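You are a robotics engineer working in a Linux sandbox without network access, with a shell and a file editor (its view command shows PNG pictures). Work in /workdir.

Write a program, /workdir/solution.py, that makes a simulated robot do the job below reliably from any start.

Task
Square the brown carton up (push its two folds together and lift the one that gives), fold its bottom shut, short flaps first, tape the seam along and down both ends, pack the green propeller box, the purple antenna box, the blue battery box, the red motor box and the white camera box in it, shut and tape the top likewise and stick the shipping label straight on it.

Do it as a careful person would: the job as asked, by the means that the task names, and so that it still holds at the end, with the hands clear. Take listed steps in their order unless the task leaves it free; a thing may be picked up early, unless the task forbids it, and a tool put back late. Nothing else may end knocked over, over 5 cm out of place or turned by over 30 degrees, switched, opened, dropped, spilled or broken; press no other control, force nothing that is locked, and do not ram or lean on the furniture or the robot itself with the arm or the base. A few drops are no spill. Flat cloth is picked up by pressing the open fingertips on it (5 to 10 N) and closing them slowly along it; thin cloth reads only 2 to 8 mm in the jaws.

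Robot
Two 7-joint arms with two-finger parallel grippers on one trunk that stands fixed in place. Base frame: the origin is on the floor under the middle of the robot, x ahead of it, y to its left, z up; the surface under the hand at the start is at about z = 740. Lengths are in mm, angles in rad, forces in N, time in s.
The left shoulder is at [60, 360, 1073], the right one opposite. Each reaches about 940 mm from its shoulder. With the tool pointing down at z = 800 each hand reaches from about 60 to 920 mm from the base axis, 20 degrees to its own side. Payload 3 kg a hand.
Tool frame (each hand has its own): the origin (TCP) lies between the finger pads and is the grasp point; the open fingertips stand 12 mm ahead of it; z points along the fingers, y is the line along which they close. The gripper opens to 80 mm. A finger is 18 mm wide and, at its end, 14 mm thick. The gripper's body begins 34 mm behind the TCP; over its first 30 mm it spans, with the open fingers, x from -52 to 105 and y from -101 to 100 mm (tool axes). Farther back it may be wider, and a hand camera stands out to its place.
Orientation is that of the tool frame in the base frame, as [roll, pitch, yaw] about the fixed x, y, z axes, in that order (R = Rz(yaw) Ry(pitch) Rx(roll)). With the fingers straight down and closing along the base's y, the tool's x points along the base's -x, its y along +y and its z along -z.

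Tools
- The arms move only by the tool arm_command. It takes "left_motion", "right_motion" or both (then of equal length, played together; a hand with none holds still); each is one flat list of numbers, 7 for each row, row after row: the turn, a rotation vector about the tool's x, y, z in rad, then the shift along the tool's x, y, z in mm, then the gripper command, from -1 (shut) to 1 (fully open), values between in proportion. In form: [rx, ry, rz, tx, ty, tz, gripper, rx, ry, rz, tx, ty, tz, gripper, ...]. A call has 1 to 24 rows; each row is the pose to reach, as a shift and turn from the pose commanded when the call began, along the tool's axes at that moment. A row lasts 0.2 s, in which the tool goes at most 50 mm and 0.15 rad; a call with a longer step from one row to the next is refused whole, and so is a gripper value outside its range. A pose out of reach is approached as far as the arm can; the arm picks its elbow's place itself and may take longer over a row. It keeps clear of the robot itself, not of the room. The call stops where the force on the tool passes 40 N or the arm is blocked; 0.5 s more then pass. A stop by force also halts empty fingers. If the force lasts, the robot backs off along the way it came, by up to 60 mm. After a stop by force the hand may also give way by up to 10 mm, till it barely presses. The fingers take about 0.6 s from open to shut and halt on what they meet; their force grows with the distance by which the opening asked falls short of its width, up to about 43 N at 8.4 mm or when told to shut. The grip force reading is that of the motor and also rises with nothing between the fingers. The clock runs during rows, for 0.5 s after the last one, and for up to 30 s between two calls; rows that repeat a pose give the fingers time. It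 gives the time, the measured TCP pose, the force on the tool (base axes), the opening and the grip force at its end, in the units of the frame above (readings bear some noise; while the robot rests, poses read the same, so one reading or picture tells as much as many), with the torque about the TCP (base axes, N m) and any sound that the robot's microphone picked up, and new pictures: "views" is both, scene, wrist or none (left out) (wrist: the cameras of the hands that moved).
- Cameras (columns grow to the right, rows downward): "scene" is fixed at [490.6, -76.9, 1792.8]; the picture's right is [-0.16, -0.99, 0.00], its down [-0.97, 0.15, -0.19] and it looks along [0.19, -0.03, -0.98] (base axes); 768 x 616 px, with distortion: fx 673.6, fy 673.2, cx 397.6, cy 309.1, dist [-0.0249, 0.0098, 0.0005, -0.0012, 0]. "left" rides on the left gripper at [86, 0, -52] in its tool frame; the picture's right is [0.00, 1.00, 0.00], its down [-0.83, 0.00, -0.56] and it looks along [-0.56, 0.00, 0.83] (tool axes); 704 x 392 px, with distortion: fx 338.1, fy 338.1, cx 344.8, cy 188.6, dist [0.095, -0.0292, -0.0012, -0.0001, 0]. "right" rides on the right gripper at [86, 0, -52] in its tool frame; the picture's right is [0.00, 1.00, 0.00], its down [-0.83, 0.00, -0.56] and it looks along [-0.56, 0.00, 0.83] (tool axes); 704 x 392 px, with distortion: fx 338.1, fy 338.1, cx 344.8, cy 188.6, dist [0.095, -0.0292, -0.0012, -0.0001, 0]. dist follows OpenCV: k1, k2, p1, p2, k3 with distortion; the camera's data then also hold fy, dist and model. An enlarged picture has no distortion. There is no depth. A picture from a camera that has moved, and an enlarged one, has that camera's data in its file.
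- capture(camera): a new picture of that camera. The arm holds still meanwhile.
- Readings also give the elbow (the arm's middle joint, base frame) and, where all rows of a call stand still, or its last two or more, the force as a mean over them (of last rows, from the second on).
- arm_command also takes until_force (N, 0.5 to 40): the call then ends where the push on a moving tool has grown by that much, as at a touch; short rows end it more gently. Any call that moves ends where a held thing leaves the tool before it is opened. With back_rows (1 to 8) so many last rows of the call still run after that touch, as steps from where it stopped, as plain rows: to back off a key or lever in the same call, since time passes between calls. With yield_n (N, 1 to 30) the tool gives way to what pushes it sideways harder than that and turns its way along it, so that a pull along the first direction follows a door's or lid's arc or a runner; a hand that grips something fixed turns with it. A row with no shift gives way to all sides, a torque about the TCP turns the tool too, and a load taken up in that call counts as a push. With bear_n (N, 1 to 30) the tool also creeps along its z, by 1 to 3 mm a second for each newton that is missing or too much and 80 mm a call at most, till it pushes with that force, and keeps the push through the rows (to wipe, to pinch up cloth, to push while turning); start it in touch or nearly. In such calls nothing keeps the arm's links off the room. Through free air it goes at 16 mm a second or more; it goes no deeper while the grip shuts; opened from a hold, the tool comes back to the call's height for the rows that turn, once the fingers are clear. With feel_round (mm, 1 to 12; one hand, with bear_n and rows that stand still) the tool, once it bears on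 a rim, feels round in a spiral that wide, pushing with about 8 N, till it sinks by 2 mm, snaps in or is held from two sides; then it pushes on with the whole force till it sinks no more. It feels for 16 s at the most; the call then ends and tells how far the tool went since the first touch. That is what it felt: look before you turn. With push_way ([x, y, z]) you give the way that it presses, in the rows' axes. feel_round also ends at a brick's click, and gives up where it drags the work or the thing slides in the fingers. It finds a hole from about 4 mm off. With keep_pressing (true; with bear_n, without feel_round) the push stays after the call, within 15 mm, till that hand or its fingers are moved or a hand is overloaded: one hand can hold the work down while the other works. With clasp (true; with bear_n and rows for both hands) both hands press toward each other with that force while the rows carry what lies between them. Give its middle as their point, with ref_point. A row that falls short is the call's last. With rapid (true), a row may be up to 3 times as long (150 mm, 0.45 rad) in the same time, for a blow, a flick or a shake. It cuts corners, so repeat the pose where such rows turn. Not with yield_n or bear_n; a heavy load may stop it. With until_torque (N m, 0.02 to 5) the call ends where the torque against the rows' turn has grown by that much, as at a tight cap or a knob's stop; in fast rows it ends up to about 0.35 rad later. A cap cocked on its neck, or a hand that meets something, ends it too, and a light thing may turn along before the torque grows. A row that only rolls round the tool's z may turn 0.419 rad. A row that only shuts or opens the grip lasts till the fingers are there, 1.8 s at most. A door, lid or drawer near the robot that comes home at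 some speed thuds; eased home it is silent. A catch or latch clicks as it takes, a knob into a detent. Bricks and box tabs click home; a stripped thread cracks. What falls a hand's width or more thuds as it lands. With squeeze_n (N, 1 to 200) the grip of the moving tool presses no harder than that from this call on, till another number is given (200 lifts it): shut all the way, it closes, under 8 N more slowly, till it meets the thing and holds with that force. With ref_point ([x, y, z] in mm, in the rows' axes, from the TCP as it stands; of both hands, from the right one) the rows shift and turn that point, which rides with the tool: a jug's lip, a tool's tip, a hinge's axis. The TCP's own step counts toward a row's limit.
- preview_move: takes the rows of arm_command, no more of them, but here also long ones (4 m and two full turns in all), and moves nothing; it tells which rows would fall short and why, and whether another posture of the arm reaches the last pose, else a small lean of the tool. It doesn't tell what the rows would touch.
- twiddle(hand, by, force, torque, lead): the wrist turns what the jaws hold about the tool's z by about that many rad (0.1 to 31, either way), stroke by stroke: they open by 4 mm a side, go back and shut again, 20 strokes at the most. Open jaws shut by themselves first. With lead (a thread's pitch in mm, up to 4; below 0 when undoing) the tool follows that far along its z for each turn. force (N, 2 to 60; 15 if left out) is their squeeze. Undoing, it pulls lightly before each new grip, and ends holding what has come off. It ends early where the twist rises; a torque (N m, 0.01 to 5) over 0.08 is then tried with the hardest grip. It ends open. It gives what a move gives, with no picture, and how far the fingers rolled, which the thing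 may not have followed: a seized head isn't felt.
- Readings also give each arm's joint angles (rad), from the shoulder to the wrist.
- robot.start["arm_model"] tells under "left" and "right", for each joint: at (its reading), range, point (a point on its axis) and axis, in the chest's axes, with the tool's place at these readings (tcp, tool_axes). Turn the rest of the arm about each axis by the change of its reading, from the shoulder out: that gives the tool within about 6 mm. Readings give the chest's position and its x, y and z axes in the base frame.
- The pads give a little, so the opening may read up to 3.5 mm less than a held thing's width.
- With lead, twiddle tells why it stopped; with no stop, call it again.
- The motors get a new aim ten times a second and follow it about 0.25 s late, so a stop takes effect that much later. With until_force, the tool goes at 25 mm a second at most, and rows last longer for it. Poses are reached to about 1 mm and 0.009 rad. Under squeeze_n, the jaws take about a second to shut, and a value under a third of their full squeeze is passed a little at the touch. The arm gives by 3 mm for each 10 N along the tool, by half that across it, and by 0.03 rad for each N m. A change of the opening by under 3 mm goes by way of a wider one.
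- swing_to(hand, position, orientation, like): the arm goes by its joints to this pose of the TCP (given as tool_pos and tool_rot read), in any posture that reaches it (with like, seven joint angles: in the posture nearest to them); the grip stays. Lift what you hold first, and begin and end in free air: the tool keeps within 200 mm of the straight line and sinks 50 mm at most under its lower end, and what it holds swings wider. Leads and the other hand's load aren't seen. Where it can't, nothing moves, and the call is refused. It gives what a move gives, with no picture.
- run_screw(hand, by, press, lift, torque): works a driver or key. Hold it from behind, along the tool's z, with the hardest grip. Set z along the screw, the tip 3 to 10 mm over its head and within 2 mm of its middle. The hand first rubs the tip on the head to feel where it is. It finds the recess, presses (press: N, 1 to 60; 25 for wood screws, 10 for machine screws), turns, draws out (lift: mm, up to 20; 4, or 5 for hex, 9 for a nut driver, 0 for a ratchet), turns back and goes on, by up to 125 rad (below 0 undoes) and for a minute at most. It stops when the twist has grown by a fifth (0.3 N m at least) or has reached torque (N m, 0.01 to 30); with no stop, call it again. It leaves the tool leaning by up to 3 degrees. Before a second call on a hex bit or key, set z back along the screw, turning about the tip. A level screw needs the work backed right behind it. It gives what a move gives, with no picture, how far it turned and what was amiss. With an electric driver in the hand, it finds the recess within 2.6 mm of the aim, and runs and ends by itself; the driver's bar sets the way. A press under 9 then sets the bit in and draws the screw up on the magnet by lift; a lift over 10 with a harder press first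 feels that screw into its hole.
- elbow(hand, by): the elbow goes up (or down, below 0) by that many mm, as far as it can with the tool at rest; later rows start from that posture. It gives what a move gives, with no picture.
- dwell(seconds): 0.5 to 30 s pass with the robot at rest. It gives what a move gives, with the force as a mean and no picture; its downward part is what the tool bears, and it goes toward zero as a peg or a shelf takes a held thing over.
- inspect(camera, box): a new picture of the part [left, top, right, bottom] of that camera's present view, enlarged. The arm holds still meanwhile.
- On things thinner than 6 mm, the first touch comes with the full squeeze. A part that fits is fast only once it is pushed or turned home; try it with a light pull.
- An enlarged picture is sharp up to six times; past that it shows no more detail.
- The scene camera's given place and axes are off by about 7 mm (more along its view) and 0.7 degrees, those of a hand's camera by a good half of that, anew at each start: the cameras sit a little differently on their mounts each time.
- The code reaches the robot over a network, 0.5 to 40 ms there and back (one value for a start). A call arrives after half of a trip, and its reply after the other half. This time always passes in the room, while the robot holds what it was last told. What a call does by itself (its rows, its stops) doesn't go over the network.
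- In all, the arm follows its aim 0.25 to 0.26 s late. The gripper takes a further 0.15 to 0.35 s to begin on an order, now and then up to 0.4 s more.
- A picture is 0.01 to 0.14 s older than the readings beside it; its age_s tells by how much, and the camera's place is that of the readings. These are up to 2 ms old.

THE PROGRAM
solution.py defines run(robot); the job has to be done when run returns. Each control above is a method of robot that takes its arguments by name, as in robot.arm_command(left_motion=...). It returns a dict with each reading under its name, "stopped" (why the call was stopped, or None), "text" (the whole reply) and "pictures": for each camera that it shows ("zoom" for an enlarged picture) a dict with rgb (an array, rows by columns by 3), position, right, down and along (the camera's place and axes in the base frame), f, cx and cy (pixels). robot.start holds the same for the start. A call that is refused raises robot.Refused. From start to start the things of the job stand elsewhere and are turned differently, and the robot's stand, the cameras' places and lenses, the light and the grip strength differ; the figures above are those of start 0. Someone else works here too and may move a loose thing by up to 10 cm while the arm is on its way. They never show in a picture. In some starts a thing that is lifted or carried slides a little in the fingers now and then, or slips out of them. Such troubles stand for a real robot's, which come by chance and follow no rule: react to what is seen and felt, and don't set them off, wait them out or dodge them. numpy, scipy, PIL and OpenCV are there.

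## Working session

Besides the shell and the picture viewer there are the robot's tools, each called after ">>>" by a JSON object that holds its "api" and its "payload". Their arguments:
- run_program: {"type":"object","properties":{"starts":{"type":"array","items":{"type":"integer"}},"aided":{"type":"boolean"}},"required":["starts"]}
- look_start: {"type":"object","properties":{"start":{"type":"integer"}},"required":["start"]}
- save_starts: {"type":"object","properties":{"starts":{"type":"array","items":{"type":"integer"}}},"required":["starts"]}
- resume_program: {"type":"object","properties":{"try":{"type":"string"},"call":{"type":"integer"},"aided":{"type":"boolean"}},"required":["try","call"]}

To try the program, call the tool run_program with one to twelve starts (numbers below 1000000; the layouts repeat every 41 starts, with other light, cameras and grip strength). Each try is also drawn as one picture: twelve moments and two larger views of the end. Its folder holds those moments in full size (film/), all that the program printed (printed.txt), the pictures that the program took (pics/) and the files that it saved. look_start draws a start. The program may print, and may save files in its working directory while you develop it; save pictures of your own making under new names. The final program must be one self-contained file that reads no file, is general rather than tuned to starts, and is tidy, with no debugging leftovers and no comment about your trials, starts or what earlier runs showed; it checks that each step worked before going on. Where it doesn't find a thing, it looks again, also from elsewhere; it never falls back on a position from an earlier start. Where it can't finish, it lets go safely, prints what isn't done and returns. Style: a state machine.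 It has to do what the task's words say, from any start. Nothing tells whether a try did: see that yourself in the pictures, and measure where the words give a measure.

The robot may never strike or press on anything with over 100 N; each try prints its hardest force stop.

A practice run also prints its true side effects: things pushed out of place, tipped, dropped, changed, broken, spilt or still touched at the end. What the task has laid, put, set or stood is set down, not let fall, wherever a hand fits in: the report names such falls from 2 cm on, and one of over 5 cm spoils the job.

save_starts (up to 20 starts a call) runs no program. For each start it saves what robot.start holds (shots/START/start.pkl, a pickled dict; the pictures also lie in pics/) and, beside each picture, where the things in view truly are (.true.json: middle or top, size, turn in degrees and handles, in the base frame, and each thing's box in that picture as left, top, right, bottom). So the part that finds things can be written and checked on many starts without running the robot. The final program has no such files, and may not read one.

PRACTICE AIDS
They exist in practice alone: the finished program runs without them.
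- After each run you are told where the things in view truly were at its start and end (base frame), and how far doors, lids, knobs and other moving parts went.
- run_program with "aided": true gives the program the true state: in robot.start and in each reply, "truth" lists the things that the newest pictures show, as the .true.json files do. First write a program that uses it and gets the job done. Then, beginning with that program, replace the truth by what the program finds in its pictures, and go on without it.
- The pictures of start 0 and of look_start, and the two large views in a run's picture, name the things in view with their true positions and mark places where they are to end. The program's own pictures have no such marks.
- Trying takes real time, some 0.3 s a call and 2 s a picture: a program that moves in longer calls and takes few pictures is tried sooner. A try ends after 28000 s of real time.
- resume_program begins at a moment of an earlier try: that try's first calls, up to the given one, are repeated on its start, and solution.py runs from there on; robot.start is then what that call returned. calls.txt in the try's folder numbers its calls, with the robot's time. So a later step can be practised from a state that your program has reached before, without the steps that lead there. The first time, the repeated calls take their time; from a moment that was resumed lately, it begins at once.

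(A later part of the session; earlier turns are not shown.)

```bash
cd /workdir; sed -n 340,660p src/70_job*
```

```text
    def assess(self):
        """See how the carton lies, and go on from there."""
        spot, place = self.table.spot, self.carton.place
        if 'square the carton' in self.todo:
            flat = place if self.carton.attitude == 'flat' else place.moved(0, -46)
            guesses = [Carton('flat', flat)] + [Carton('lying', flat.moved(0, 46), skew=skew) for skew in (-8, -25, -34)]
        elif 'tape the bottom' in self.todo:
            guesses = [Carton('lying', self.squaring_place.moved(0, 46), skew=-8), Carton('inverted', spot.moved(turn=90))]
        else:
            guesses = [Carton('inverted', place, SHUT), Carton('upright', spot)]
        self.locate_carton(others=guesses)
        attitude = self.carton.attitude
        if attitude != 'flat':
            self.finished('square the carton')
        if attitude == 'inverted':
            return 'fold_shorts' if 'tape the bottom' in self.todo else 'flip'
        return {'flat': 'clear', 'lying': 'stand', 'upright': 'spread'}[attitude]

    def stand(self):
        """Stand the carton on the spot, bottom up and crosswise."""
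        lying, spot = self.carton, self.table.spot
        middle = TABLE + CARD / 2 + HALF_SHORT * np.cos(np.radians(lying.skew))
        start = lying.place.moved(0, STAND_OFFSET * np.tan(np.radians(lying.skew)))
        self.carry(clasp_pose, HALF_LONG + CARD / 2, (start, middle + STAND_OFFSET, -45),
                   (spot.moved(STAND_OFFSET), MIDDLE['inverted'] - 1, 45), TABLE + 190)
        self.carton = Carton('inverted', spot.moved(turn=90), skew=3)
        return 'assess'

    def fold_shorts(self):
        attitude = self.carton.attitude
        least, rest = {'inverted': (84, 90), 'upright': (44, 52)}[attitude]
        for _ in range(3):
            place = self.carton.place
            self.travel(**{hand: short_flap_path(hand, attitude)[0].within(place) for hand in HANDS})
            self.arms.both(lambda hand: short_flap_path(hand, attitude)[1:2], place)
            self.arms.both(lambda hand: short_flap_path(hand, attitude)[2:], place, step=10)
            self.carton = self.carton._replace(flaps=(rest, rest, *self.carton.flaps[2:]))
            self.locate_carton()
            if min(self.carton.flaps[:2]) > least:
                break
        return 'turn' if attitude == 'inverted' else 'fold_longs'

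    def turn(self):
        """Turn the inverted carton lengthwise by one of its long flaps."""
        here, spot = self.carton.place, self.table.spot
        if here.gap(spot) < 15 and abs(here.yaw - spot.yaw) < 6:
            return 'fold_longs'
        wall = rot(Z, -self.carton.skew) @ [0, -HALF_SHORT, MIDDLE['inverted'] + LONG_HINGE]
        grasp = Pose(wall + rot(X, -self.carton.flaps[2]) @ Z * 63, DOWN, 50)
        self.travel(left=REST['left'], right=grasp.within(here).back(60))
        self.pick_up('right', grasp.within(here), CARD, 200)
        del self.loads['right']
        held = grasp.opened(0)
        self.arms.go('right', *(held.shifted(6 * Z).within(here.toward(spot, share)) for share in np.linspace(0, 1, 19)),
                     held.within(spot), loaded=True)
        self.arms.grip('right', 40)
        self.carton = self.carton._replace(place=spot)
        self.locate_carton()
        return 'turn'

    def fold_longs(self):
        """Bend the long flaps flat; the left hand then holds both down while the right one leaves."""
        arms = self.arms
        if self.visits['fold_longs', self.todo[0]] > 1 or self.todo[0].startswith('tape'):
            self.locate_carton(others=[self.carton._replace(flaps=(90, 90, 50, 50))])
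        attitude, place, flaps, _ = self.carton
        paths = {hand: [pose.within(place) for pose in closing_path(hand, attitude, angle)]
                 for hand, angle in zip(HANDS, flaps[:1:-1])}

        def close(*hands):
            self.travel(**{hand: paths[hand][0] for hand in hands})
            arms.move({hand: paths[hand][1:2] for hand in hands})
            arms.move({hand: paths[hand][2:3] for hand in hands}, step=15)
            if arms.move({hand: paths[hand][3:] for hand in hands}, step=15, loaded=True, until_force=22):
                raise Trouble('the long flaps do not go down')

        if attitude == 'upright' and min(flaps[2:]) < -25:
            hold = [pose.within(place) for pose in holding_path()]
            self.travel(left=hold[0], right=paths['right'][0])
            arms.go('left', hold[1])
            arms.go('left', *hold[2:], step=8)
            close('right')
            arms.go('left', hold[0].shifted(place.axes @ [0, 100, 30]), loaded=True)
            close('left')
        else:
            close(*HANDS)
        arms.go('left', *(long_flap_pose('left', attitude, *stage).within(place)
                          for stage in ((70, 45), (45, 45), (20, 45), (0, 45, 15), (0, 130, 60))), loaded=True)
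        self.carton = self.carton._replace(flaps=(90, 90, 90, 50))
        place = self.glance(self.pictures_from(left=self.watch_pose('left', True)))
        self.travel(left=straddle_pose(attitude, 0, 30, 110).within(place))
        arms.go('left', straddle_pose(attitude, 0, 8, 60).within(place))
        arms.go('left', straddle_pose(attitude, 0, 8).within(place))
        arms.go('left', *(straddle_pose(attitude, angle).within(place) for angle in range(0, 91, 10)),
                straddle_pose(attitude, 90, 0, -7).within(place), step=8, loaded=True)
        if not 4 < arms.force('left')[2] < 30:
            raise Trouble('the left hand does not hold the flaps down')
        arms.go('right', *(long_flap_pose('right', attitude, *stage).within(place) for stage in ((90, 45, 15), (0, 150, 70))))
        self.carton = self.carton._replace(flaps=SHUT)
        self.finished(f'shut the {FACE[attitude]}')
        return 'take_gun'

    def take_gun(self):
        grasp = Pose(GUN_GRIP + GUN_HEIGHT * Z, downward(0, -GUN_TILT - 1), 60)
        pose = self.reach_for('gun', 'right', grasp.within(self.table.places['gun']), 130 * Z)
        if pose is None:
            return 'take_gun'
        self.pick_up('right', pose, 22, 200)
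        self.arms.go('right', drawn_in('right', pose.shifted(280 * Z).opened(0)),
                     Pose(REST['right'].point, pose.axes), step=30, loaded=True)
        return 'tape'

    def tape(self):
        """Roll the tape up the far end, along the seam and down the near end, and cut it."""
        arms, (attitude, place, _, _) = self.arms, self.carton
        lengthwise = place.axes[:, 0]

        def roller(x, up, lean, y=0.0):
            return gun_pose(x, top_of(attitude) + up, lean, y).within(place)

        def roll(stages, way, force, give, depth):
            """Go through some stages, as deep along a way as gives a force or as the grip bears. Gives that depth."""
            for stage in stages:
                opening = arms.opening('right')
                for _ in range(8):
                    arms.go('right', *[roller(*stage).shifted(way * depth)] * 3, step=8, turn=3.5, loaded=True)
                    push = (weight - arms.force('right')) @ way
                    if arms.opening('right') > 27:
                        raise Trouble('the gun is caught')
                    if arms.opening('right') > opening + .55:
                        break
                    depth += np.clip((force - push) * give, -2.5, 2.5)
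                    if push > min(force - 1, 4.6):
                        break
                else:
                    raise Trouble('the roller does not meet the carton')
            return depth

        arms.go('right', drawn_in('right', roller(70, 70, 0, -150)), roller(FAR_WALL + 20, 35, FAR_LEAN),
                roller(FAR_WALL + 20, -10, FAR_LEAN), roller(FAR_WALL + 16, -WALL_TAPE, FAR_LEAN))
        arms.go('right', *[roller(FAR_WALL + 10, -WALL_TAPE, FAR_LEAN)] * 4)
        weight = arms.force('right')
        slip = 3 - roll([(FAR_WALL, -WALL_TAPE, FAR_LEAN)], -lengthwise, 3.3, 1, 1)
        roll([(FAR_WALL, up, FAR_LEAN) for up in (-WALL_TAPE, -30, -11)], -lengthwise, 6, 1.2, 5.5 - slip)
        arms.go('right', *(roller(x + slip, up, lean) for x, up, lean in (
            (FAR_WALL - 3, 0, FAR_LEAN), (FAR_WALL, 12, FAR_LEAN), (112, 24, -7), (99, 24, 0))), step=6, loaded=True)
        if not arms.touch('right', roller(99 + slip, 0, 0), 5):
            raise Trouble('the roller does not meet the carton')
        top = (roller(0, ROLLER_RADIUS, 0).point - arms.pose('right').point)[2] + 1
        before_left_hand = place.local(arms.pose('left').point)[0] + 90
        top = roll([(x, ROLLER_RADIUS, 0) for x in np.linspace(99 + slip, before_left_hand, 4)], -Z, 9, .4, top)

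        held = arms.pose('left').opened(None)
        arms.go('left', held.shifted(30 * Z), held.shifted(place.axes @ [-20, 120, 60]),
                *(steady_pose(attitude, *stage).within(place) for stage in ((50, 60), (20,))))
        arms.go('left', steady_pose(attitude, 10).within(place))
        arms.go('left', steady_pose(attitude, -9).within(place), step=5, loaded=True)

        for x, lean, force in ((-25, -14, 8), (-50, -28, 7), (-76, -40, 6), (-102, -50, 6)):
            top = roll([(x + slip, ROLLER_RADIUS, lean)], -Z, force, .5, top)
        arms.go('right', *(roller(x + slip, ROLLER_RADIUS - top - down, lean)
                           for x, down, lean in ((-108, 0, -50), (-117, -1, -52), (-131, 0, -60), (-131, 19, NEAR_LEAN))), step=5, loaded=True)
        wall = roll([(-FAR_WALL, up, NEAR_LEAN) for up in (-11, -29, -WALL_TAPE)], lengthwise, 5.6, .6, slip - 1)
        arms.go('right', roller(wall - 4 - FAR_WALL, -WALL_TAPE, CUTTING_LEAN), turn=3, loaded=True, until_force=8)
        arms.go('right', roller(-FAR_WALL - 30, -WALL_TAPE, CUTTING_LEAN), step=6, loaded=True)
        arms.go('right', roller(-FAR_WALL - 40, 40, -20), roller(-60, 60, 0, -220))
        arms.go('left', *(steady_pose(attitude, *stage).within(place) for stage in ((20,), (100, 100))), loaded=True)
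        return 'put_gun'

    def put_gun(self):
        if 'right' in self.loads:
            self.set_down('right')
        return 'check_tape'

    def check_tape(self):
        attitude, place = self.carton[:2]
        top = top_of(attitude)
        views = self.pictures_from(**{hand: gaze(place(70 * SIDE[hand], 0, top - 20),
                                                 downward(place.yaw - 90 * SIDE[hand] - 45, -25), 290) for hand in HANDS})
        self.locate_carton(views)
        covers = []
        for hand, view in zip(HANDS, views):
            seam = np.array([(x * SIDE[hand], 0, top) for x in range(0, 96, 5)], float)
            end = np.array([(108.6 * SIDE[hand], 0, top - down) for down in range(15, 46, 3)], float)
            covers += [tape_cover(view, self.carton.place, points) for points in (seam, end)]
        if min(covers) < .5 and self.visits['check_tape', self.todo[0]] == 1:
            return 'fold_longs'
        if min(covers) < .5:
            print(f'The tape on the {FACE[attitude]} may have a gap.')
        self.finished(f'tape the {FACE[attitude]}')
        return 'flip' if attitude == 'inverted' else 'peel'

    def flip(self):
        """Turn the carton over, its taped bottom down."""
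        self.carry(flip_pose, HALF_SHORT + CARD / 2, (self.carton.place, MIDDLE['inverted'] - FLIP_OFFSET, -180),
                   (self.table.spot, MIDDLE['upright'] + FLIP_OFFSET, 0), TABLE + 185)
        self.carton = Carton('upright', self.table.spot)
        return 'assess'

    def spread(self):
        place = self.carton.place
        self.travel(**{hand: spreading_path(hand)[0].within(place) for hand in HANDS})
        self.arms.both(lambda hand: spreading_path(hand)[1:2], place)
        self.arms.both(lambda hand: spreading_path(hand)[2:3], place)
        self.arms.both(lambda hand: spreading_path(hand)[3:], place, step=15, loaded=True)
        self.carton = self.carton._replace(flaps=SPREAD)
        self.locate_carton()
        return 'pack' if max(self.carton.flaps[2:]) < -55 else 'spread'

    def pack(self):
        """See what is in the carton, and put the next box in."""
        arms, table = self.arms, self.table
        above = gaze(self.carton.place(z=TABLE + 20), downward(self.carton.place.yaw, 22), 330)
        views = self.pictures_from(left=above, right=self.watch_pose('right', True))
        self.locate_carton(views)
        self.carton = self.carton._replace(flaps=SPREAD)
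        for name in table.loose_boxes():
            area = area_inside(views[0], name, self.carton.place)
            if area - self.look_alike.setdefault(name, area) < .35 * np.prod(BOXES[name][:2]):
                break
            self.finished(f'pack the {name} box')
            del table.places[name]
        else:
            return 'fold_shorts'
        grasp = table.packing_grasp(name, table.places[name], self.carton.place)
        if not grasp:
            self.rearrange([name], lambda box, place: table.packing_grasp(box, place, self.carton.place))
            return 'pack'
        pose = self.reach_for(name, 'left', grasp, -70 * grasp.axes[:, 2])
        if pose is None:
            return 'pack'
        width = pose.opening - 24
        self.pick_up('left', pose, width, 25)
        arms.go('left', pose.shifted(60 * Z).opened(None), step=20, loaded=True)
        _, x, y = PACKING[name]
        inside = Pose(np.array([x, y, TABLE + 72]), downward(0 if x > 0 else -180))
        self.travel(left=inside.within(self.carton.place).raised(TABLE + 250))
        inside = inside.within(self.glance([self.eyes.look(hand) for hand in HANDS]))
        arms.go('left', inside.shifted(110 * Z))
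        arms.go('left', inside, until_force=4, step=5)
        if arms.pose('left').point[2] > inside.point[2] + 16:
            raise Trouble(f'the {name} box does not go down into the carton')
        if arms.opening('left') > width / 2:
            self.look_alike[name] = 0
        del self.loads['left']
        arms.grip('left', width + 5)
        arms.go('left', inside.shifted(170 * Z), step=25, loaded=True)
        return 'pack'

    def peel(self):
        """Pinch the label's free end and draw it off the feeder."""
        arms = self.arms
        self.rest('right')
        pose = label_pinch_pose().within(self.table.places['feeder'])
        pose = self.reach_for('feeder', 'left', pose, 50 * Z - 50 * pose.axes[:, 2])
        if pose is None:
            return 'peel'
        feeder = self.table.places['feeder']
        arms.go('left', pose.back(45))
        arms.go('left', pose.back(30))
        arms.go('left', pose, step=8, loaded=True)
        arms.go('left', pose.shifted(5 * Z), loaded=True)
        arms.go('left', *(pose.shifted(up * Z).opened(0) for up in (5, 6, 8, 9, 10, 10, 10)), squeeze_n=200, loaded=True)
        arms.go('left', *(pose.shifted(feeder.axes @ [x, 0, up]).opened(0) for x, up in ((0, 15), (5, 35), (-5, 70), (-20, 120))),
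                step=6, loaded=True)
        left_behind = feeder.all(circle(20, 0, LABEL_HEIGHT, 20))
        if self.eyes.look('left').colour_at('white', left_behind).mean() > .5:
            raise Trouble('the label is still on the feeder')
        return 'stick'

    def stick(self):
        """Lay the label on, far end first; the right hand holds it there while the left one lets go."""
        arms = self.arms
        self.travel(left=label_laying_pose(0, 150).within(self.carton.place), right=self.watch_pose('right', True))
        place = self.glance([self.eyes.look(hand) for hand in HANDS])
        arms.go('left', label_laying_pose(0, 95).within(place))
        arms.go('left', *(label_laying_pose(*stage).within(place)
                          for stage in ((0, 69), (-10, 58), (-19, 44), (-26, 30), (-30, 21), (-32, 15))), step=5)
        press = fingertip([42, 18, top_of('upright')], sideways('right', 51), 4, -9).within(place)
        arms.go('right', press.shifted(place.axes @ [0, -80, 60]), press.shifted(15 * Z))
        arms.go('right', press.shifted(8 * Z))
        arms.go('right', press.shifted(-4 * Z), step=3, loaded=True)
        arms.go('left', *[label_laying_pose(-32, 17, 10).within(place)] * 4,
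                label_laying_pose(-65, 20).within(place), step=3, loaded=True)
        leaving = label_laying_pose(-80, 120).within(place)
        arms.go('left', leaving, leaving.shifted([50, 200, 50]), loaded=True)
        arms.go('right', press.shifted(15 * Z), press.shifted(place.axes @ [0, -150, 100]), loaded=True)
        return 'rub'

    def rub(self):
        """Press the label on all along, and see that it lies straight."""
        top = top_of('upright')
        views = self.locate_carton()
        place = self.carton.place
        label = find_large(label_shape(top), views, place.moved(0, 38), 40, np.arange(-20, 21, 4))
        if label.colour < .3:
            self.arms.grip('left', 0)
            return 'stick'
        dabs = [fingertip([x, 0, top], DOWN, 20).within(label.place) for x in (38, 19, 0, -19, -38)]
        self.travel(left=dabs[0].shifted(40 * Z), right=self.watch_pose('right', True))
        for dab in dabs:
            self.arms.go('left', dab.shifted(10 * Z))
            self.arms.go('left', *[dab.shifted(-4 * Z)] * 3, dab.shifted(10 * Z), step=4, loaded=True)
        views = self.locate_carton()
        label = find_near(label_shape(top), views, label.place)
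        if sure(label) and abs(wrap(label.place.yaw - self.carton.place.yaw, 180)) < 6:
            self.finished('stick the label')
        return None


def run(robot):
    Job(robot).run()
```

```bash
cd /workdir; cat dev/kin.py; cat dev/sp.py; cat dev/s.sh dev/lg.sh dev/q.sh; cat dev/mock.py | head -120
```

```text
import numpy as np,pickle
exec(open('/workdir/dev/base0.py').read())
M=pickle.load(open('/workdir/shots/0/start.pkl','rb'))['arm_model']
def rod(a,t):
    K=np.array([[0,-a[2],a[1]],[a[2],0,-a[0]],[-a[1],a[0],0]]); return np.eye(3)+np.sin(t)*K+(1-np.cos(t))*K@K
class K:
    def __init__(s,h):
        m=M[h]; s.at=np.array(m['at']); s.rng=np.array(m['range']); s.pt=np.array(m['point'])+[0,0,1073]; s.ax=np.array([unit(a) for a in m['axis']]); s.tcp=np.array(m['tcp'])+[0,0,1073]; s.R=np.array(m['tool_axes']).T
        s.mid=s.rng.mean(1); s.half=np.diff(s.rng)[:,0]/2
    def fk(s,q):
        R=np.eye(3);t=np.zeros(3);P=[];A=[]
        for i in range(7):
            P.append(R@s.pt[i]+t);A.append(R@s.ax[i]); r=rod(s.ax[i],q[i]-s.at[i]); t=t+R@(s.pt[i]-r@s.pt[i]); R=R@r
        return R@s.tcp+t,R@s.R,np.array(P),np.array(A)
    def ik(s,p,R,q,n=40,null=.05):
        q=np.array(q,float)
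        for k in range(n):
            t,Q,P,A=s.fk(q); e=np.r_[(p-t)/300,Rot.from_matrix(R@Q.T).as_rotvec()]
            J=np.vstack([np.cross(A,t-P).T/300,A.T]); Ji=J.T@np.linalg.inv(J@J.T+1e-3*np.eye(6))
            u=(q-s.mid)/s.half; g=-null*(u**7*3+u*.1)
            d=Ji@e+(np.eye(7)-Ji@J)@g*(k<n-3); d*=min(1,.3/np.abs(d).max())
            q=np.clip(q+d,s.rng[:,0],s.rng[:,1])
        t,Q,P,A=s.fk(q); return q,np.linalg.norm(p-t)+100*np.linalg.norm(Rot.from_matrix(R@Q.T).as_rotvec())
    def margin(s,q): return np.minimum(q-s.rng[:,0],s.rng[:,1]-q).min()
    def plan(s,poses,tries=25,top=3,seed=0):
        rg=np.random.default_rng(seed); res=[]
        for k in range(tries):
            q=s.at if k==0 else s.mid+s.half*rg.uniform(-.7,.7,7)
            q,e=s.ik(*poses[0][:2],q,60)
            if e>1: continue
            Qs=[q]
            for w in poses[1:]:
                q,e=s.ik(*w[:2],q,10,.03)
                if e>3: break
                Qs.append(q)
            else:
                el=min(s.fk(q)[2][3][2] for q in Qs)
                if el>950: res.append((min(s.margin(q) for q in Qs),el,min(s.fk(q)[2][4][2] for q in Qs),Qs))
        res.sort(key=lambda r:-r[0]); out=[]
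        for r in res:
            if all(np.abs(r[3][0]-o[3][0]).max()>.6 for o in out): out.append(r)
        for r in out[:top]: print('  margin %.2f elbowz %d wristz %d'%r[:3],r[3][0],'->',r[3][len(r[3])//2],'->',r[3][-1])
        if not out: print('  none')
        return out
KK={h:K(h) for h in('left','right')}
from lib import *
LL=pickle.load(open('/workdir/dev/lay.pkl','rb'))
for S in (map(int,sys.argv[1:]) if sys.argv[1:] else range(41)):
    L=LL[S]; T=Table(); T.edge=L['edge']
    for k in (*T.shapes,*BOXES): T.places[k]=Place(*L[k])
    sp=T.choose_spot(); s=T.spot
    lp=[p.within(s) for p in short_flap_path('left','upright')]; rp=[p.within(s) for p in short_flap_path('right','upright')]
    print(S,tuple(s),'spare %.0f'%sp,'L %.0f'%min(reach_left('left',p) for p in lp),'%.2f'%max(easy_posture('left',p)[1] for p in lp),'R %.0f'%max(reach_left('right',p) for p in rp+[rp[0].raised(HIGH-70)]),'%.2f'%max(easy_posture('right',p)[1] for p in rp),
      'tape %.0f..%.0f'%(min(reach_left('right',p.within(s)) for p in TAPING_POSES),max(reach_left('right',p.within(s)) for p in TAPING_POSES)),'%.2f'%max(easy_posture('right',p.within(s))[1] for p in TAPING_POSES))
#!/bin/bash
# s.sh run [from call] [to call]: summary
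for r in $1; do echo "== $r"; awk -v a=${2:-0} -v b=${3:-99999} '{ if ($1 ~ /^[0-9]+$/) n=$1; if (n>=a && n<=b) print }' runs/$r/log.txt | grep -v '^    \|^  File\|^Traceback\|^   tape_cover\|^   area_in\|^<run' | awk '$1 !~ /^[0-9]+$/ || $3=="swing_to" || (/STOP/ && !/as was asked/) || /leant|thud/' | sed -E 's/, /,/g; s/ q\[[^]]*\]//g; s/\.0([],])/\1/g; s/^STATE ([a-z_]+) call ([0-9]+) t [0-9]+/@\1 \2/; s/^ +//; s/ (bbf|bw|fbf|lbf|lw|rbf|rw|btf|ftf|ltf|rtf)=[-0-9.]+//g; s/ cpu [0-9.]+//; s/^([0-9]+) t[0-9]+ swing_to .*\| ([LR]).*/@sw\2\1/; s/ \(the readings.*//; s/; the commanded.*//; s/^FIT ([a-z]+) (\[[^]]*\]) .*ev 0(\.[0-9]+).*/@\1\2\3/' | cut -c1-200 | awk '/^@/ {printf "%s ",$0; next} {print}'; echo; done
#!/bin/bash
# lg.sh run from to : compact call lines
awk -v a=$2 -v b=$3 '{ if ($1 ~ /^[0-9]+$/) n=$1; if (n>=a && n<=b) print }' runs/$1/log.txt | sed -E 's/ q\[[^]]*\]//g; s/, /,/g; s/  +/ /g' | cut -c1-${4:-220}
#!/bin/bash
# q.sh run from to : positions and joints
awk -v a=$2 -v b=$3 '$1 ~ /^[0-9]+$/ && $1>=a && $1<=b && $3!="capture"' runs/$1/log.txt | sed -E 's/, /,/g; s/ F\[[^]]*\] o[0-9.]+//g; s/(\[[-0-9]+)\.[0-9],([-0-9]+)\.[0-9],([-0-9]+)\.[0-9]\] q/\1,\2,\3] /g; s/ t[0-9]+ +([a-z_]+)[^ ]*/ \1/' | cut -c1-160
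"""dry run with ideal arms and stubbed vision, to catch python errors"""
import sys; sys.path.insert(0,'/workdir/dev')
from lib import *
import traceback
S=int(sys.argv[1]) if len(sys.argv)>1 else 21
start=pickle.load(open('/workdir/shots/3/start.pkl','rb'))
class R:
    class Refused(Exception): pass
    def __init__(s): s.start=start; s.r=dict(start); s.n=0; s.rows=0
    def arm_command(s,**k):
        r=dict(s.r); r['stopped']=None; r['text']=''; s.n+=1
        for h in HANDS:
            if h+'_motion' in k:
                m=np.array(k[h+'_motion']).reshape(-1,7); assert len(m)<=24; s.rows+=len(m)*(h=='left' or 'left_motion' not in k)
                A=Rotation.from_euler('xyz',r[h+'_tool_rot']).as_matrix()
                mm=np.vstack([np.zeros(7),m]); assert np.linalg.norm(np.diff(mm[:,3:6],axis=0),axis=1).max()<=50
                q=Rotation.from_rotvec(mm[:,:3]); assert (q[:-1].inv()*q[1:]).magnitude().max()<=.15
                ps=[Pose(np.array(r[h+'_tool_pos'])+A@x[3:6],A@Rotation.from_rotvec(x[:3]).as_matrix()) for x in m]
                worst=min(reach_left(h,p) for p in ps); st=max(easy_posture(h,p)[1] for p in ps[::3])
                if worst<3 or st>.9:
                    f=sys._getframe(1); nm=[]
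                    while f: nm.append('%s:%d'%(f.f_code.co_name,f.f_lineno)); f=f.f_back
                    print('\n  REACH',h,'%.0f strain %.2f'%(worst,st),'>'.join(x for x in nm[::-1] if not x.startswith(('<','move:','go:'))))
                r[h+'_tool_pos']=list(np.array(r[h+'_tool_pos'])+A@m[-1,3:6]); A=A@Rotation.from_rotvec(m[-1,:3]).as_matrix()
                r[h+'_tool_rot']=list(Rotation.from_matrix(A).as_euler('xyz')); r[h+'_opening']=(m[-1,6]+1)*40
                r[h+'_joint angles']=easy_posture(h,Pose(np.array(r[h+'_tool_pos']),A))[0]
        r['left_contact_force']=[0,6,6]
        f=sys._getframe(1); names=[]
        while f: names.append(f.f_code.co_name); f=f.f_back
        r['right_contact_force']=[0,0,0]
        if 'roll' in names:
            f=sys._getframe(1)
            while f.f_code.co_name!='roll': f=f.f_back
            r['right_contact_force']=list(-f.f_locals['way']*f.f_locals['force'])
        for h in HANDS: r[h+'_elbow']=list(SHOULDERS[h]+300*Z)
        if 'touch' in names: r['stopped']='as was asked'
        if 'grip' in names and 'pick_up' in names:
            f=sys._getframe(1)
            while f.f_code.co_name!='pick_up': f=f.f_back
            r[f.f_locals['hand']+'_opening']=f.f_locals['width']
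        s.r=r; return r
    def swing_to(s,**k): print('swing'); raise SystemExit
    def capture(s,camera):
        p=dict(start['pictures'][camera]); A=Rotation.from_euler('xyz',s.r[camera+'_tool_rot']).as_matrix()
        p['position']=np.array(s.r[camera+'_tool_pos'])+A@CAMERA; p['right'],p['down'],p['along']=(A@CT).T
        return {'pictures':{camera:p}}
exec(open('/workdir/dev/mockset.py').read())
```

```bash
cd /workdir; ls runs | tail -30; cat dev/wrap.py; cat dev/build.py; cat dev/mv.py
```

```text
054_start3
054_start32
054_start36
054_start6
055_start32
056_start21
056_start25
056_start3
056_start32
056_start6
057_start32
058_start32
059_start32
060_start32
061_start32
062_start32
063_start32
064_start32
065_start32
066_start32
067_start25
068_start25
069_start15
069_start2
069_start20
069_start28
069_start33
069_start36
069_start39
069_start7


# ======== development logging (not part of the final program)
import re as _re, json as _json, time as _time, hashlib as _hl, traceback as _tb, sys as _sys
from numpy import array, float32, float64
_LOG = open('log.txt', 'w')
def _log(*a): print(*a, file=_LOG, flush=True)
def _r(v, n=1): return np.round(np.array(v, float), n).tolist()
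class _Robot:
    def __init__(s, robot):
        s._r, s.start, s.Refused, s.n, s.t, s.truth = robot, robot.start, robot.Refused, FIRST_CALL, 0, {}
    def __getattr__(s, name):
        def call(**kw):
            r = getattr(s._r, name)(**kw); s.n += 1; s.t = r.get('time', s.t)
            f = _sys._getframe(1); st = []
            while f and f.f_code.co_name != 'run':
                st.append('%s:%d' % (f.f_code.co_name, f.f_lineno)); f = f.f_back
            st = [x for x in st[::-1] if not x.startswith(('move:', 'go:', '_', '<', 'wrapped'))]
            t = '%d t%.0f %s %s' % (s.n, s.t, name if name != 'arm_command' else '', '>'.join(st))
            if name == 'capture':
                tr = r.get('truth') or []
                s.truth.update({x['name'].replace('brown carton', 'c'): x for x in tr})
                open('truth.jsonl', 'a').write(_json.dumps([s.n, kw['camera'], tr, s.job_state()]) + '\n')
                t += ' ' + kw['camera']
            else:
                for h in HANDS:
                    if h + '_motion' in kw or kw.get('hand') == h:
                        t += ' | %s %s F%s o%.1f q%s' % (h[0].upper(), _r(r[h + '_tool_pos']), _r(r[h + '_contact_force']), r[h + '_opening'], _r(r[h + '_joint angles'], 2))
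                    elif np.linalg.norm(r[h + '_contact_force']) > 3.5: t += ' | (%s F%s)' % (h[0], _r(r[h + '_contact_force'], 0))
                odd = [l for l in r['text'].split('\n') if l.strip() and not _re.match(r'(time|left_|right_|chest|truth|stopped|\w+ joints allow|stops so far)', l)]
                if odd: t += ' TEXT ' + ' // '.join(odd).replace('out of reach, approached as far as the arm can', 'OOR')[:330]
                if r.get('stopped'): t += ' STOP ' + r['stopped'][:110]
                if r.get('sound'): t += ' SOUND ' + str(r['sound'])
            _log(t)
            return r
        return call
    def job_state(s):
        j = s.job
        return {'mounts': {h: [m.tolist() for m in v] for h, v in j.eyes.mounts.items()}, 'wood': {h: v.tolist() for h, v in j.eyes.wood.items()},
                'carton': j.carton and [j.carton.attitude, list(j.carton.place), list(j.carton.flaps), j.carton.skew], 'open': {h: j.arms.opening(h) for h in HANDS}}
def _true_carton(T):
    try:
        v = T['c']; out = 'true y%.0f t%s ' % (v['yaw'], v.get('tilt'))
        w = [np.array(T[k]['centre']) for k in ('c left wall', 'c right wall') if k in T]
        if len(w) == 2: out += 'mid%s ' % _r((w[0] + w[1])[:2] / 2)
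        return out + ' '.join('%s=%g' % (''.join(x[0] for x in n.split()[1:]), v['now']) for n, v in sorted(T.items()) if 'now' in v and abs(v['now']) > 3)
    except KeyError: return ''
def _wrap(cls, name, after):
    old = getattr(cls, name)
    def wrapped(self, *a, **k):
        t0 = _time.process_time(); r = old(self, *a, **k); after(self, a, r, _time.process_time() - t0); return r
    setattr(cls, name, wrapped)
def _fc(j, a, r, t):
    _log('     fit', r[0].attitude, _r(r[0].place), _r(r[0].flaps, 0), 'skew %.1f ev %.2f rad %d cpu %.1f' % (r[0].skew, r[1], a[2], t)); j._ev = max(getattr(j, '_ev', 0), r[1])
_wrap(Job, 'fit_carton', _fc)
def _lc(j, a, r, t):
    c = j.carton; _log('   FIT', c.attitude[:3], _r(c.place), *([] if c.attitude == 'flat' else [[int(x) for x in c.flaps], 'sk%.0f' % c.skew]), 'ev %.2f cpu %.0f' % (j._ev, t), _true_carton(j.robot.truth)); j._ev = 0
_wrap(Job, 'locate_carton', _lc)
def _rec(j, a, r, t):
    n = a[0]; tr = [v for k, v in j.robot.truth.items() if k.startswith({'gun': 'red tape', 'feeder': 'shipping', 'red': 'red motor'}.get(n, n))]
    p = j.table.places.get(n); e = [999]
    if r and tr: e = [*(p.xy - tr[0]['centre'][:2]), wrap(p.yaw - tr[0]['yaw'], 90)]
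    _log('     rec' if max(np.abs(e)) < 4 else '   REC', n, r, _r(p or []), 'err', _r(e), 'cpu %.1f' % t, 'true', tr and (tr[0]['centre'], tr[0]['yaw'] + 90 * (n != 'gun'), tr[0].get('tilt')))
_wrap(Job, 'recognise', _rec)
_wrap(Table, 'rearrangement', lambda j, a, r, t: _log('   MOVE', r.name, r.hand, r.lifted, _r(r.pose.point), _r(r.place), 'cpu %.1f' % t))
_wrap(Table, 'choose_squaring_place', lambda j, a, r, t: _log('   PLAN edge', j.edge, 'spot', _r(j.spot), 'sq', _r(r), {k: _r(j.places[k], 0) for k in ('board', 'shirts')}))
_wrap(Eyes, 'trim', lambda j, a, r, t: _log('     MOUNT', a[0], _r(np.degrees(Rotation.from_matrix(j.mounts[a[0]][0]).as_rotvec()), 2), _r(j.mounts[a[0]][1])))
_wrap(Eyes, 'mount', lambda j, a, r, t: _log('     MOUNT0' if r else '   MOUNT0', a[0], r, _r(np.degrees(Rotation.from_matrix(j.mounts[a[0]][0]).as_rotvec()), 2), _r(j.mounts[a[0]][1])))
def _wrapf(name, fmt):
    old = globals()[name]
    def wrapped(*a, **k):
        r = old(*a, **k); s = fmt(a, r)
        if s: _log('    ' if name == 'sure' else '  ', name, s)
        return r
    globals()[name] = wrapped
_wrapf('sure', lambda a, r: a[0] and '%s e%.2f c%.2f s%.2f' % (_r(a[0].place), a[0].edges, a[0].colour, a[0].seen))
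_wrapf('tape_cover', lambda a, r: '%.2f' % r)
_wrapf('area_inside', lambda a, r: r and '%s %d' % (a[1], r))
def _snapshot(j):
    with np.printoptions(threshold=10 ** 9, precision=6, linewidth=10 ** 9):
        return repr({'job': {k: getattr(j, k) for k in ('carton', 'squaring_place', 'route', 'loads', 'clasping', 'todo', 'look_alike')}, 'eyes': {'mounts': j.eyes.mounts, 'wood': j.eyes.wood},
                     'table': {k: getattr(j.table, k) for k in ('edge', 'sizes', 'places', 'spot')}, 'arms': {'aim': j.arms.aim}})
class _Stop(BaseException): pass
def _state(name):
    old = getattr(Job, name)
    def wrapped(j):
        if name == STOP_AT[0]:
            STOP_AT[1] -= 1
        open('states.jsonl', 'a').write(_json.dumps([j.robot.n, name, _snapshot(j)]) + '\n')
        if name == STOP_AT[0] and STOP_AT[1] <= 0: raise _Stop
        _log('STATE', name, 'call', j.robot.n, 't %.0f' % j.robot.t)
        try: return old(j)
        except Exception as e:
            _log('TROUBLE', name, repr(e)); _TR.append(1)
            if len(_TR) > MAX_TROUBLE: print('dev stop:', name, e, 'call', j.robot.n); _log(_tb.format_exc()); raise _Stop
            raise
    setattr(Job, name, wrapped)
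_TR = []
for _n in [n for n in vars(Job)][list(vars(Job)).index('survey'):]:
    if callable(vars(Job)[_n]) and not _n.startswith('_'): _state(_n)
def run(robot):
    global SAVED, FIRST_CALL
    if SAVED:
        SAVED = min(SAVED, key=lambda x: sum(np.linalg.norm(eval(x[2])['arms']['aim'][h].point - robot.start[h + '_tool_pos']) for h in HANDS)); FIRST_CALL = SAVED[0]
        for h in HANDS: robot.start.setdefault('pictures', {})[h] = robot.capture(camera=h)['pictures'][h]
        FIRST_CALL += 2
    r = _Robot(robot); j = r.job = Job(r)
    if SAVED:
        d = eval(SAVED[2])
        for k, o in (('job', j), ('eyes', j.eyes), ('table', j.table), ('arms', j.arms)): vars(o).update(d[k])
    try: j.run(*SAVED[1:2])
    except _Stop: pass
    except Exception: _log(_tb.format_exc()); print(_tb.format_exc()[-600:])
    print('end t %.0f calls %d' % (r.t, r.n))
"""build.py [final] [stop=state:n] [max=n] [resume=runs/xxx:call]"""
import sys,glob,json
o=dict(a.split('=') if '=' in a else (a,1) for a in sys.argv[1:])
s=''.join(open(f).read()+('\n' if i else '\n') for i,f in enumerate(sorted(glob.glob('/workdir/src/[1-9]*.py'))))
import re
s=re.sub(r'\n{4,}','\n\n\n',s).rstrip('\n')+'\n'
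if 'final' not in o:
    saved=[]; first=0
    if 'resume' in o:
        for one in o['resume'].split(','):
            d,c=one.split(':'); first=int(c)
            if not d.startswith('runs'): d='runs/'+d
            x=[x for x in map(json.loads,open(f'/workdir/{d}/states.jsonl')) if x[0]==first][0 if 'firststate' in o else -1]
            if 'state' in o: x[1]=o['state']
            saved.append(x)
    if 'exp' in o: s+='\n'+open('/workdir/dev/'+o['exp']).read()
    st=o.get('stop','none:1').split(':')
    s+=f"\nSAVED={saved!r}\nFIRST_CALL={first}\nSTOP_AT=[{st[0]!r},{int(st[1]) if len(st)>1 else 1}]\nMAX_TROUBLE={int(o.get('max',99))}\n"+open('/workdir/dev/wrap.py').read()
open('/workdir/solution.py','w').write(s); compile(s,'solution.py','exec'); print(len(s.splitlines()),'lines')
"""list the planned moves of boxes for layouts"""
import sys; sys.path.insert(0,'/workdir/dev')
from lib import *
import time, os
LL=pickle.load(open('/workdir/dev/lay.pkl','rb'))
cache='/workdir/dev/spots.pkl'
SP=pickle.load(open(cache,'rb')) if os.path.exists(cache) else {}
def setup(S):
    L=LL[S]; T=Table(); T.edge=L['edge']
    for k in (*T.shapes,*BOXES): T.places[k]=Place(*L[k])
    if S not in SP:
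        T.choose_spot(); SP[S]=(tuple(T.spot),tuple(T.choose_squaring_place())); pickle.dump(SP,open(cache,'wb'))
    T.spot=Place(*SP[S][0]); return T,Place(*SP[S][1]),Place(*L['flat'])
def fmt(m,T): return '%s:%s%s%s->%s'%(m.name,m.hand[0],'' if m.lifted else ' DRAG',np.round(T.places[m.name]).astype(int).tolist(),np.round(m.place).astype(int).tolist())
if __name__=='__main__':
  for S in [int(a) for a in sys.argv[1:]] or range(41):
    T,sq,flat=setup(S); out=[]; t0=time.time()
    try:
        for i in range(20):
            route=T.choose_route(flat,sq)
            needed=np.vstack([balls_within(np.vstack(T.work_balls()),T.spot),T.sweep(route),balls_within(T.squaring_balls(),sq)])
            room=lambda n,p: clearance(needed,placed(T.shape(n).hull,p))
            names=[n for n in BOXES if room(n,T.places[n])<8 or not T.packing_grasp(n,T.places[n],T.spot)]
            if not names: break
            m=T.rearrangement(names,lambda n,p: room(n,p)>25 and T.packing_grasp(n,p,T.spot),placed(flat_shape().hull,flat))
            out.append(fmt(m,T)); T.places[m.name]=m.place
        out.append('|')
        cb=placed(carton_shape('upright',SPREAD).blocks,T.spot)
        for n in BOXES:
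            for i in range(8):
                if T.packing_grasp(n,T.places[n],T.spot): break
                m=T.rearrangement([n],lambda b,p:T.packing_grasp(b,p,T.spot),cb); out.append(fmt(m,T)); T.places[m.name]=m.place
            del T.places[n]
    except Trouble as e: out.append('TROUBLE %s'%e)
    print(S,'%.0fs'%(time.time()-t0),' '.join(out).replace(', ',','),flush=True)
```

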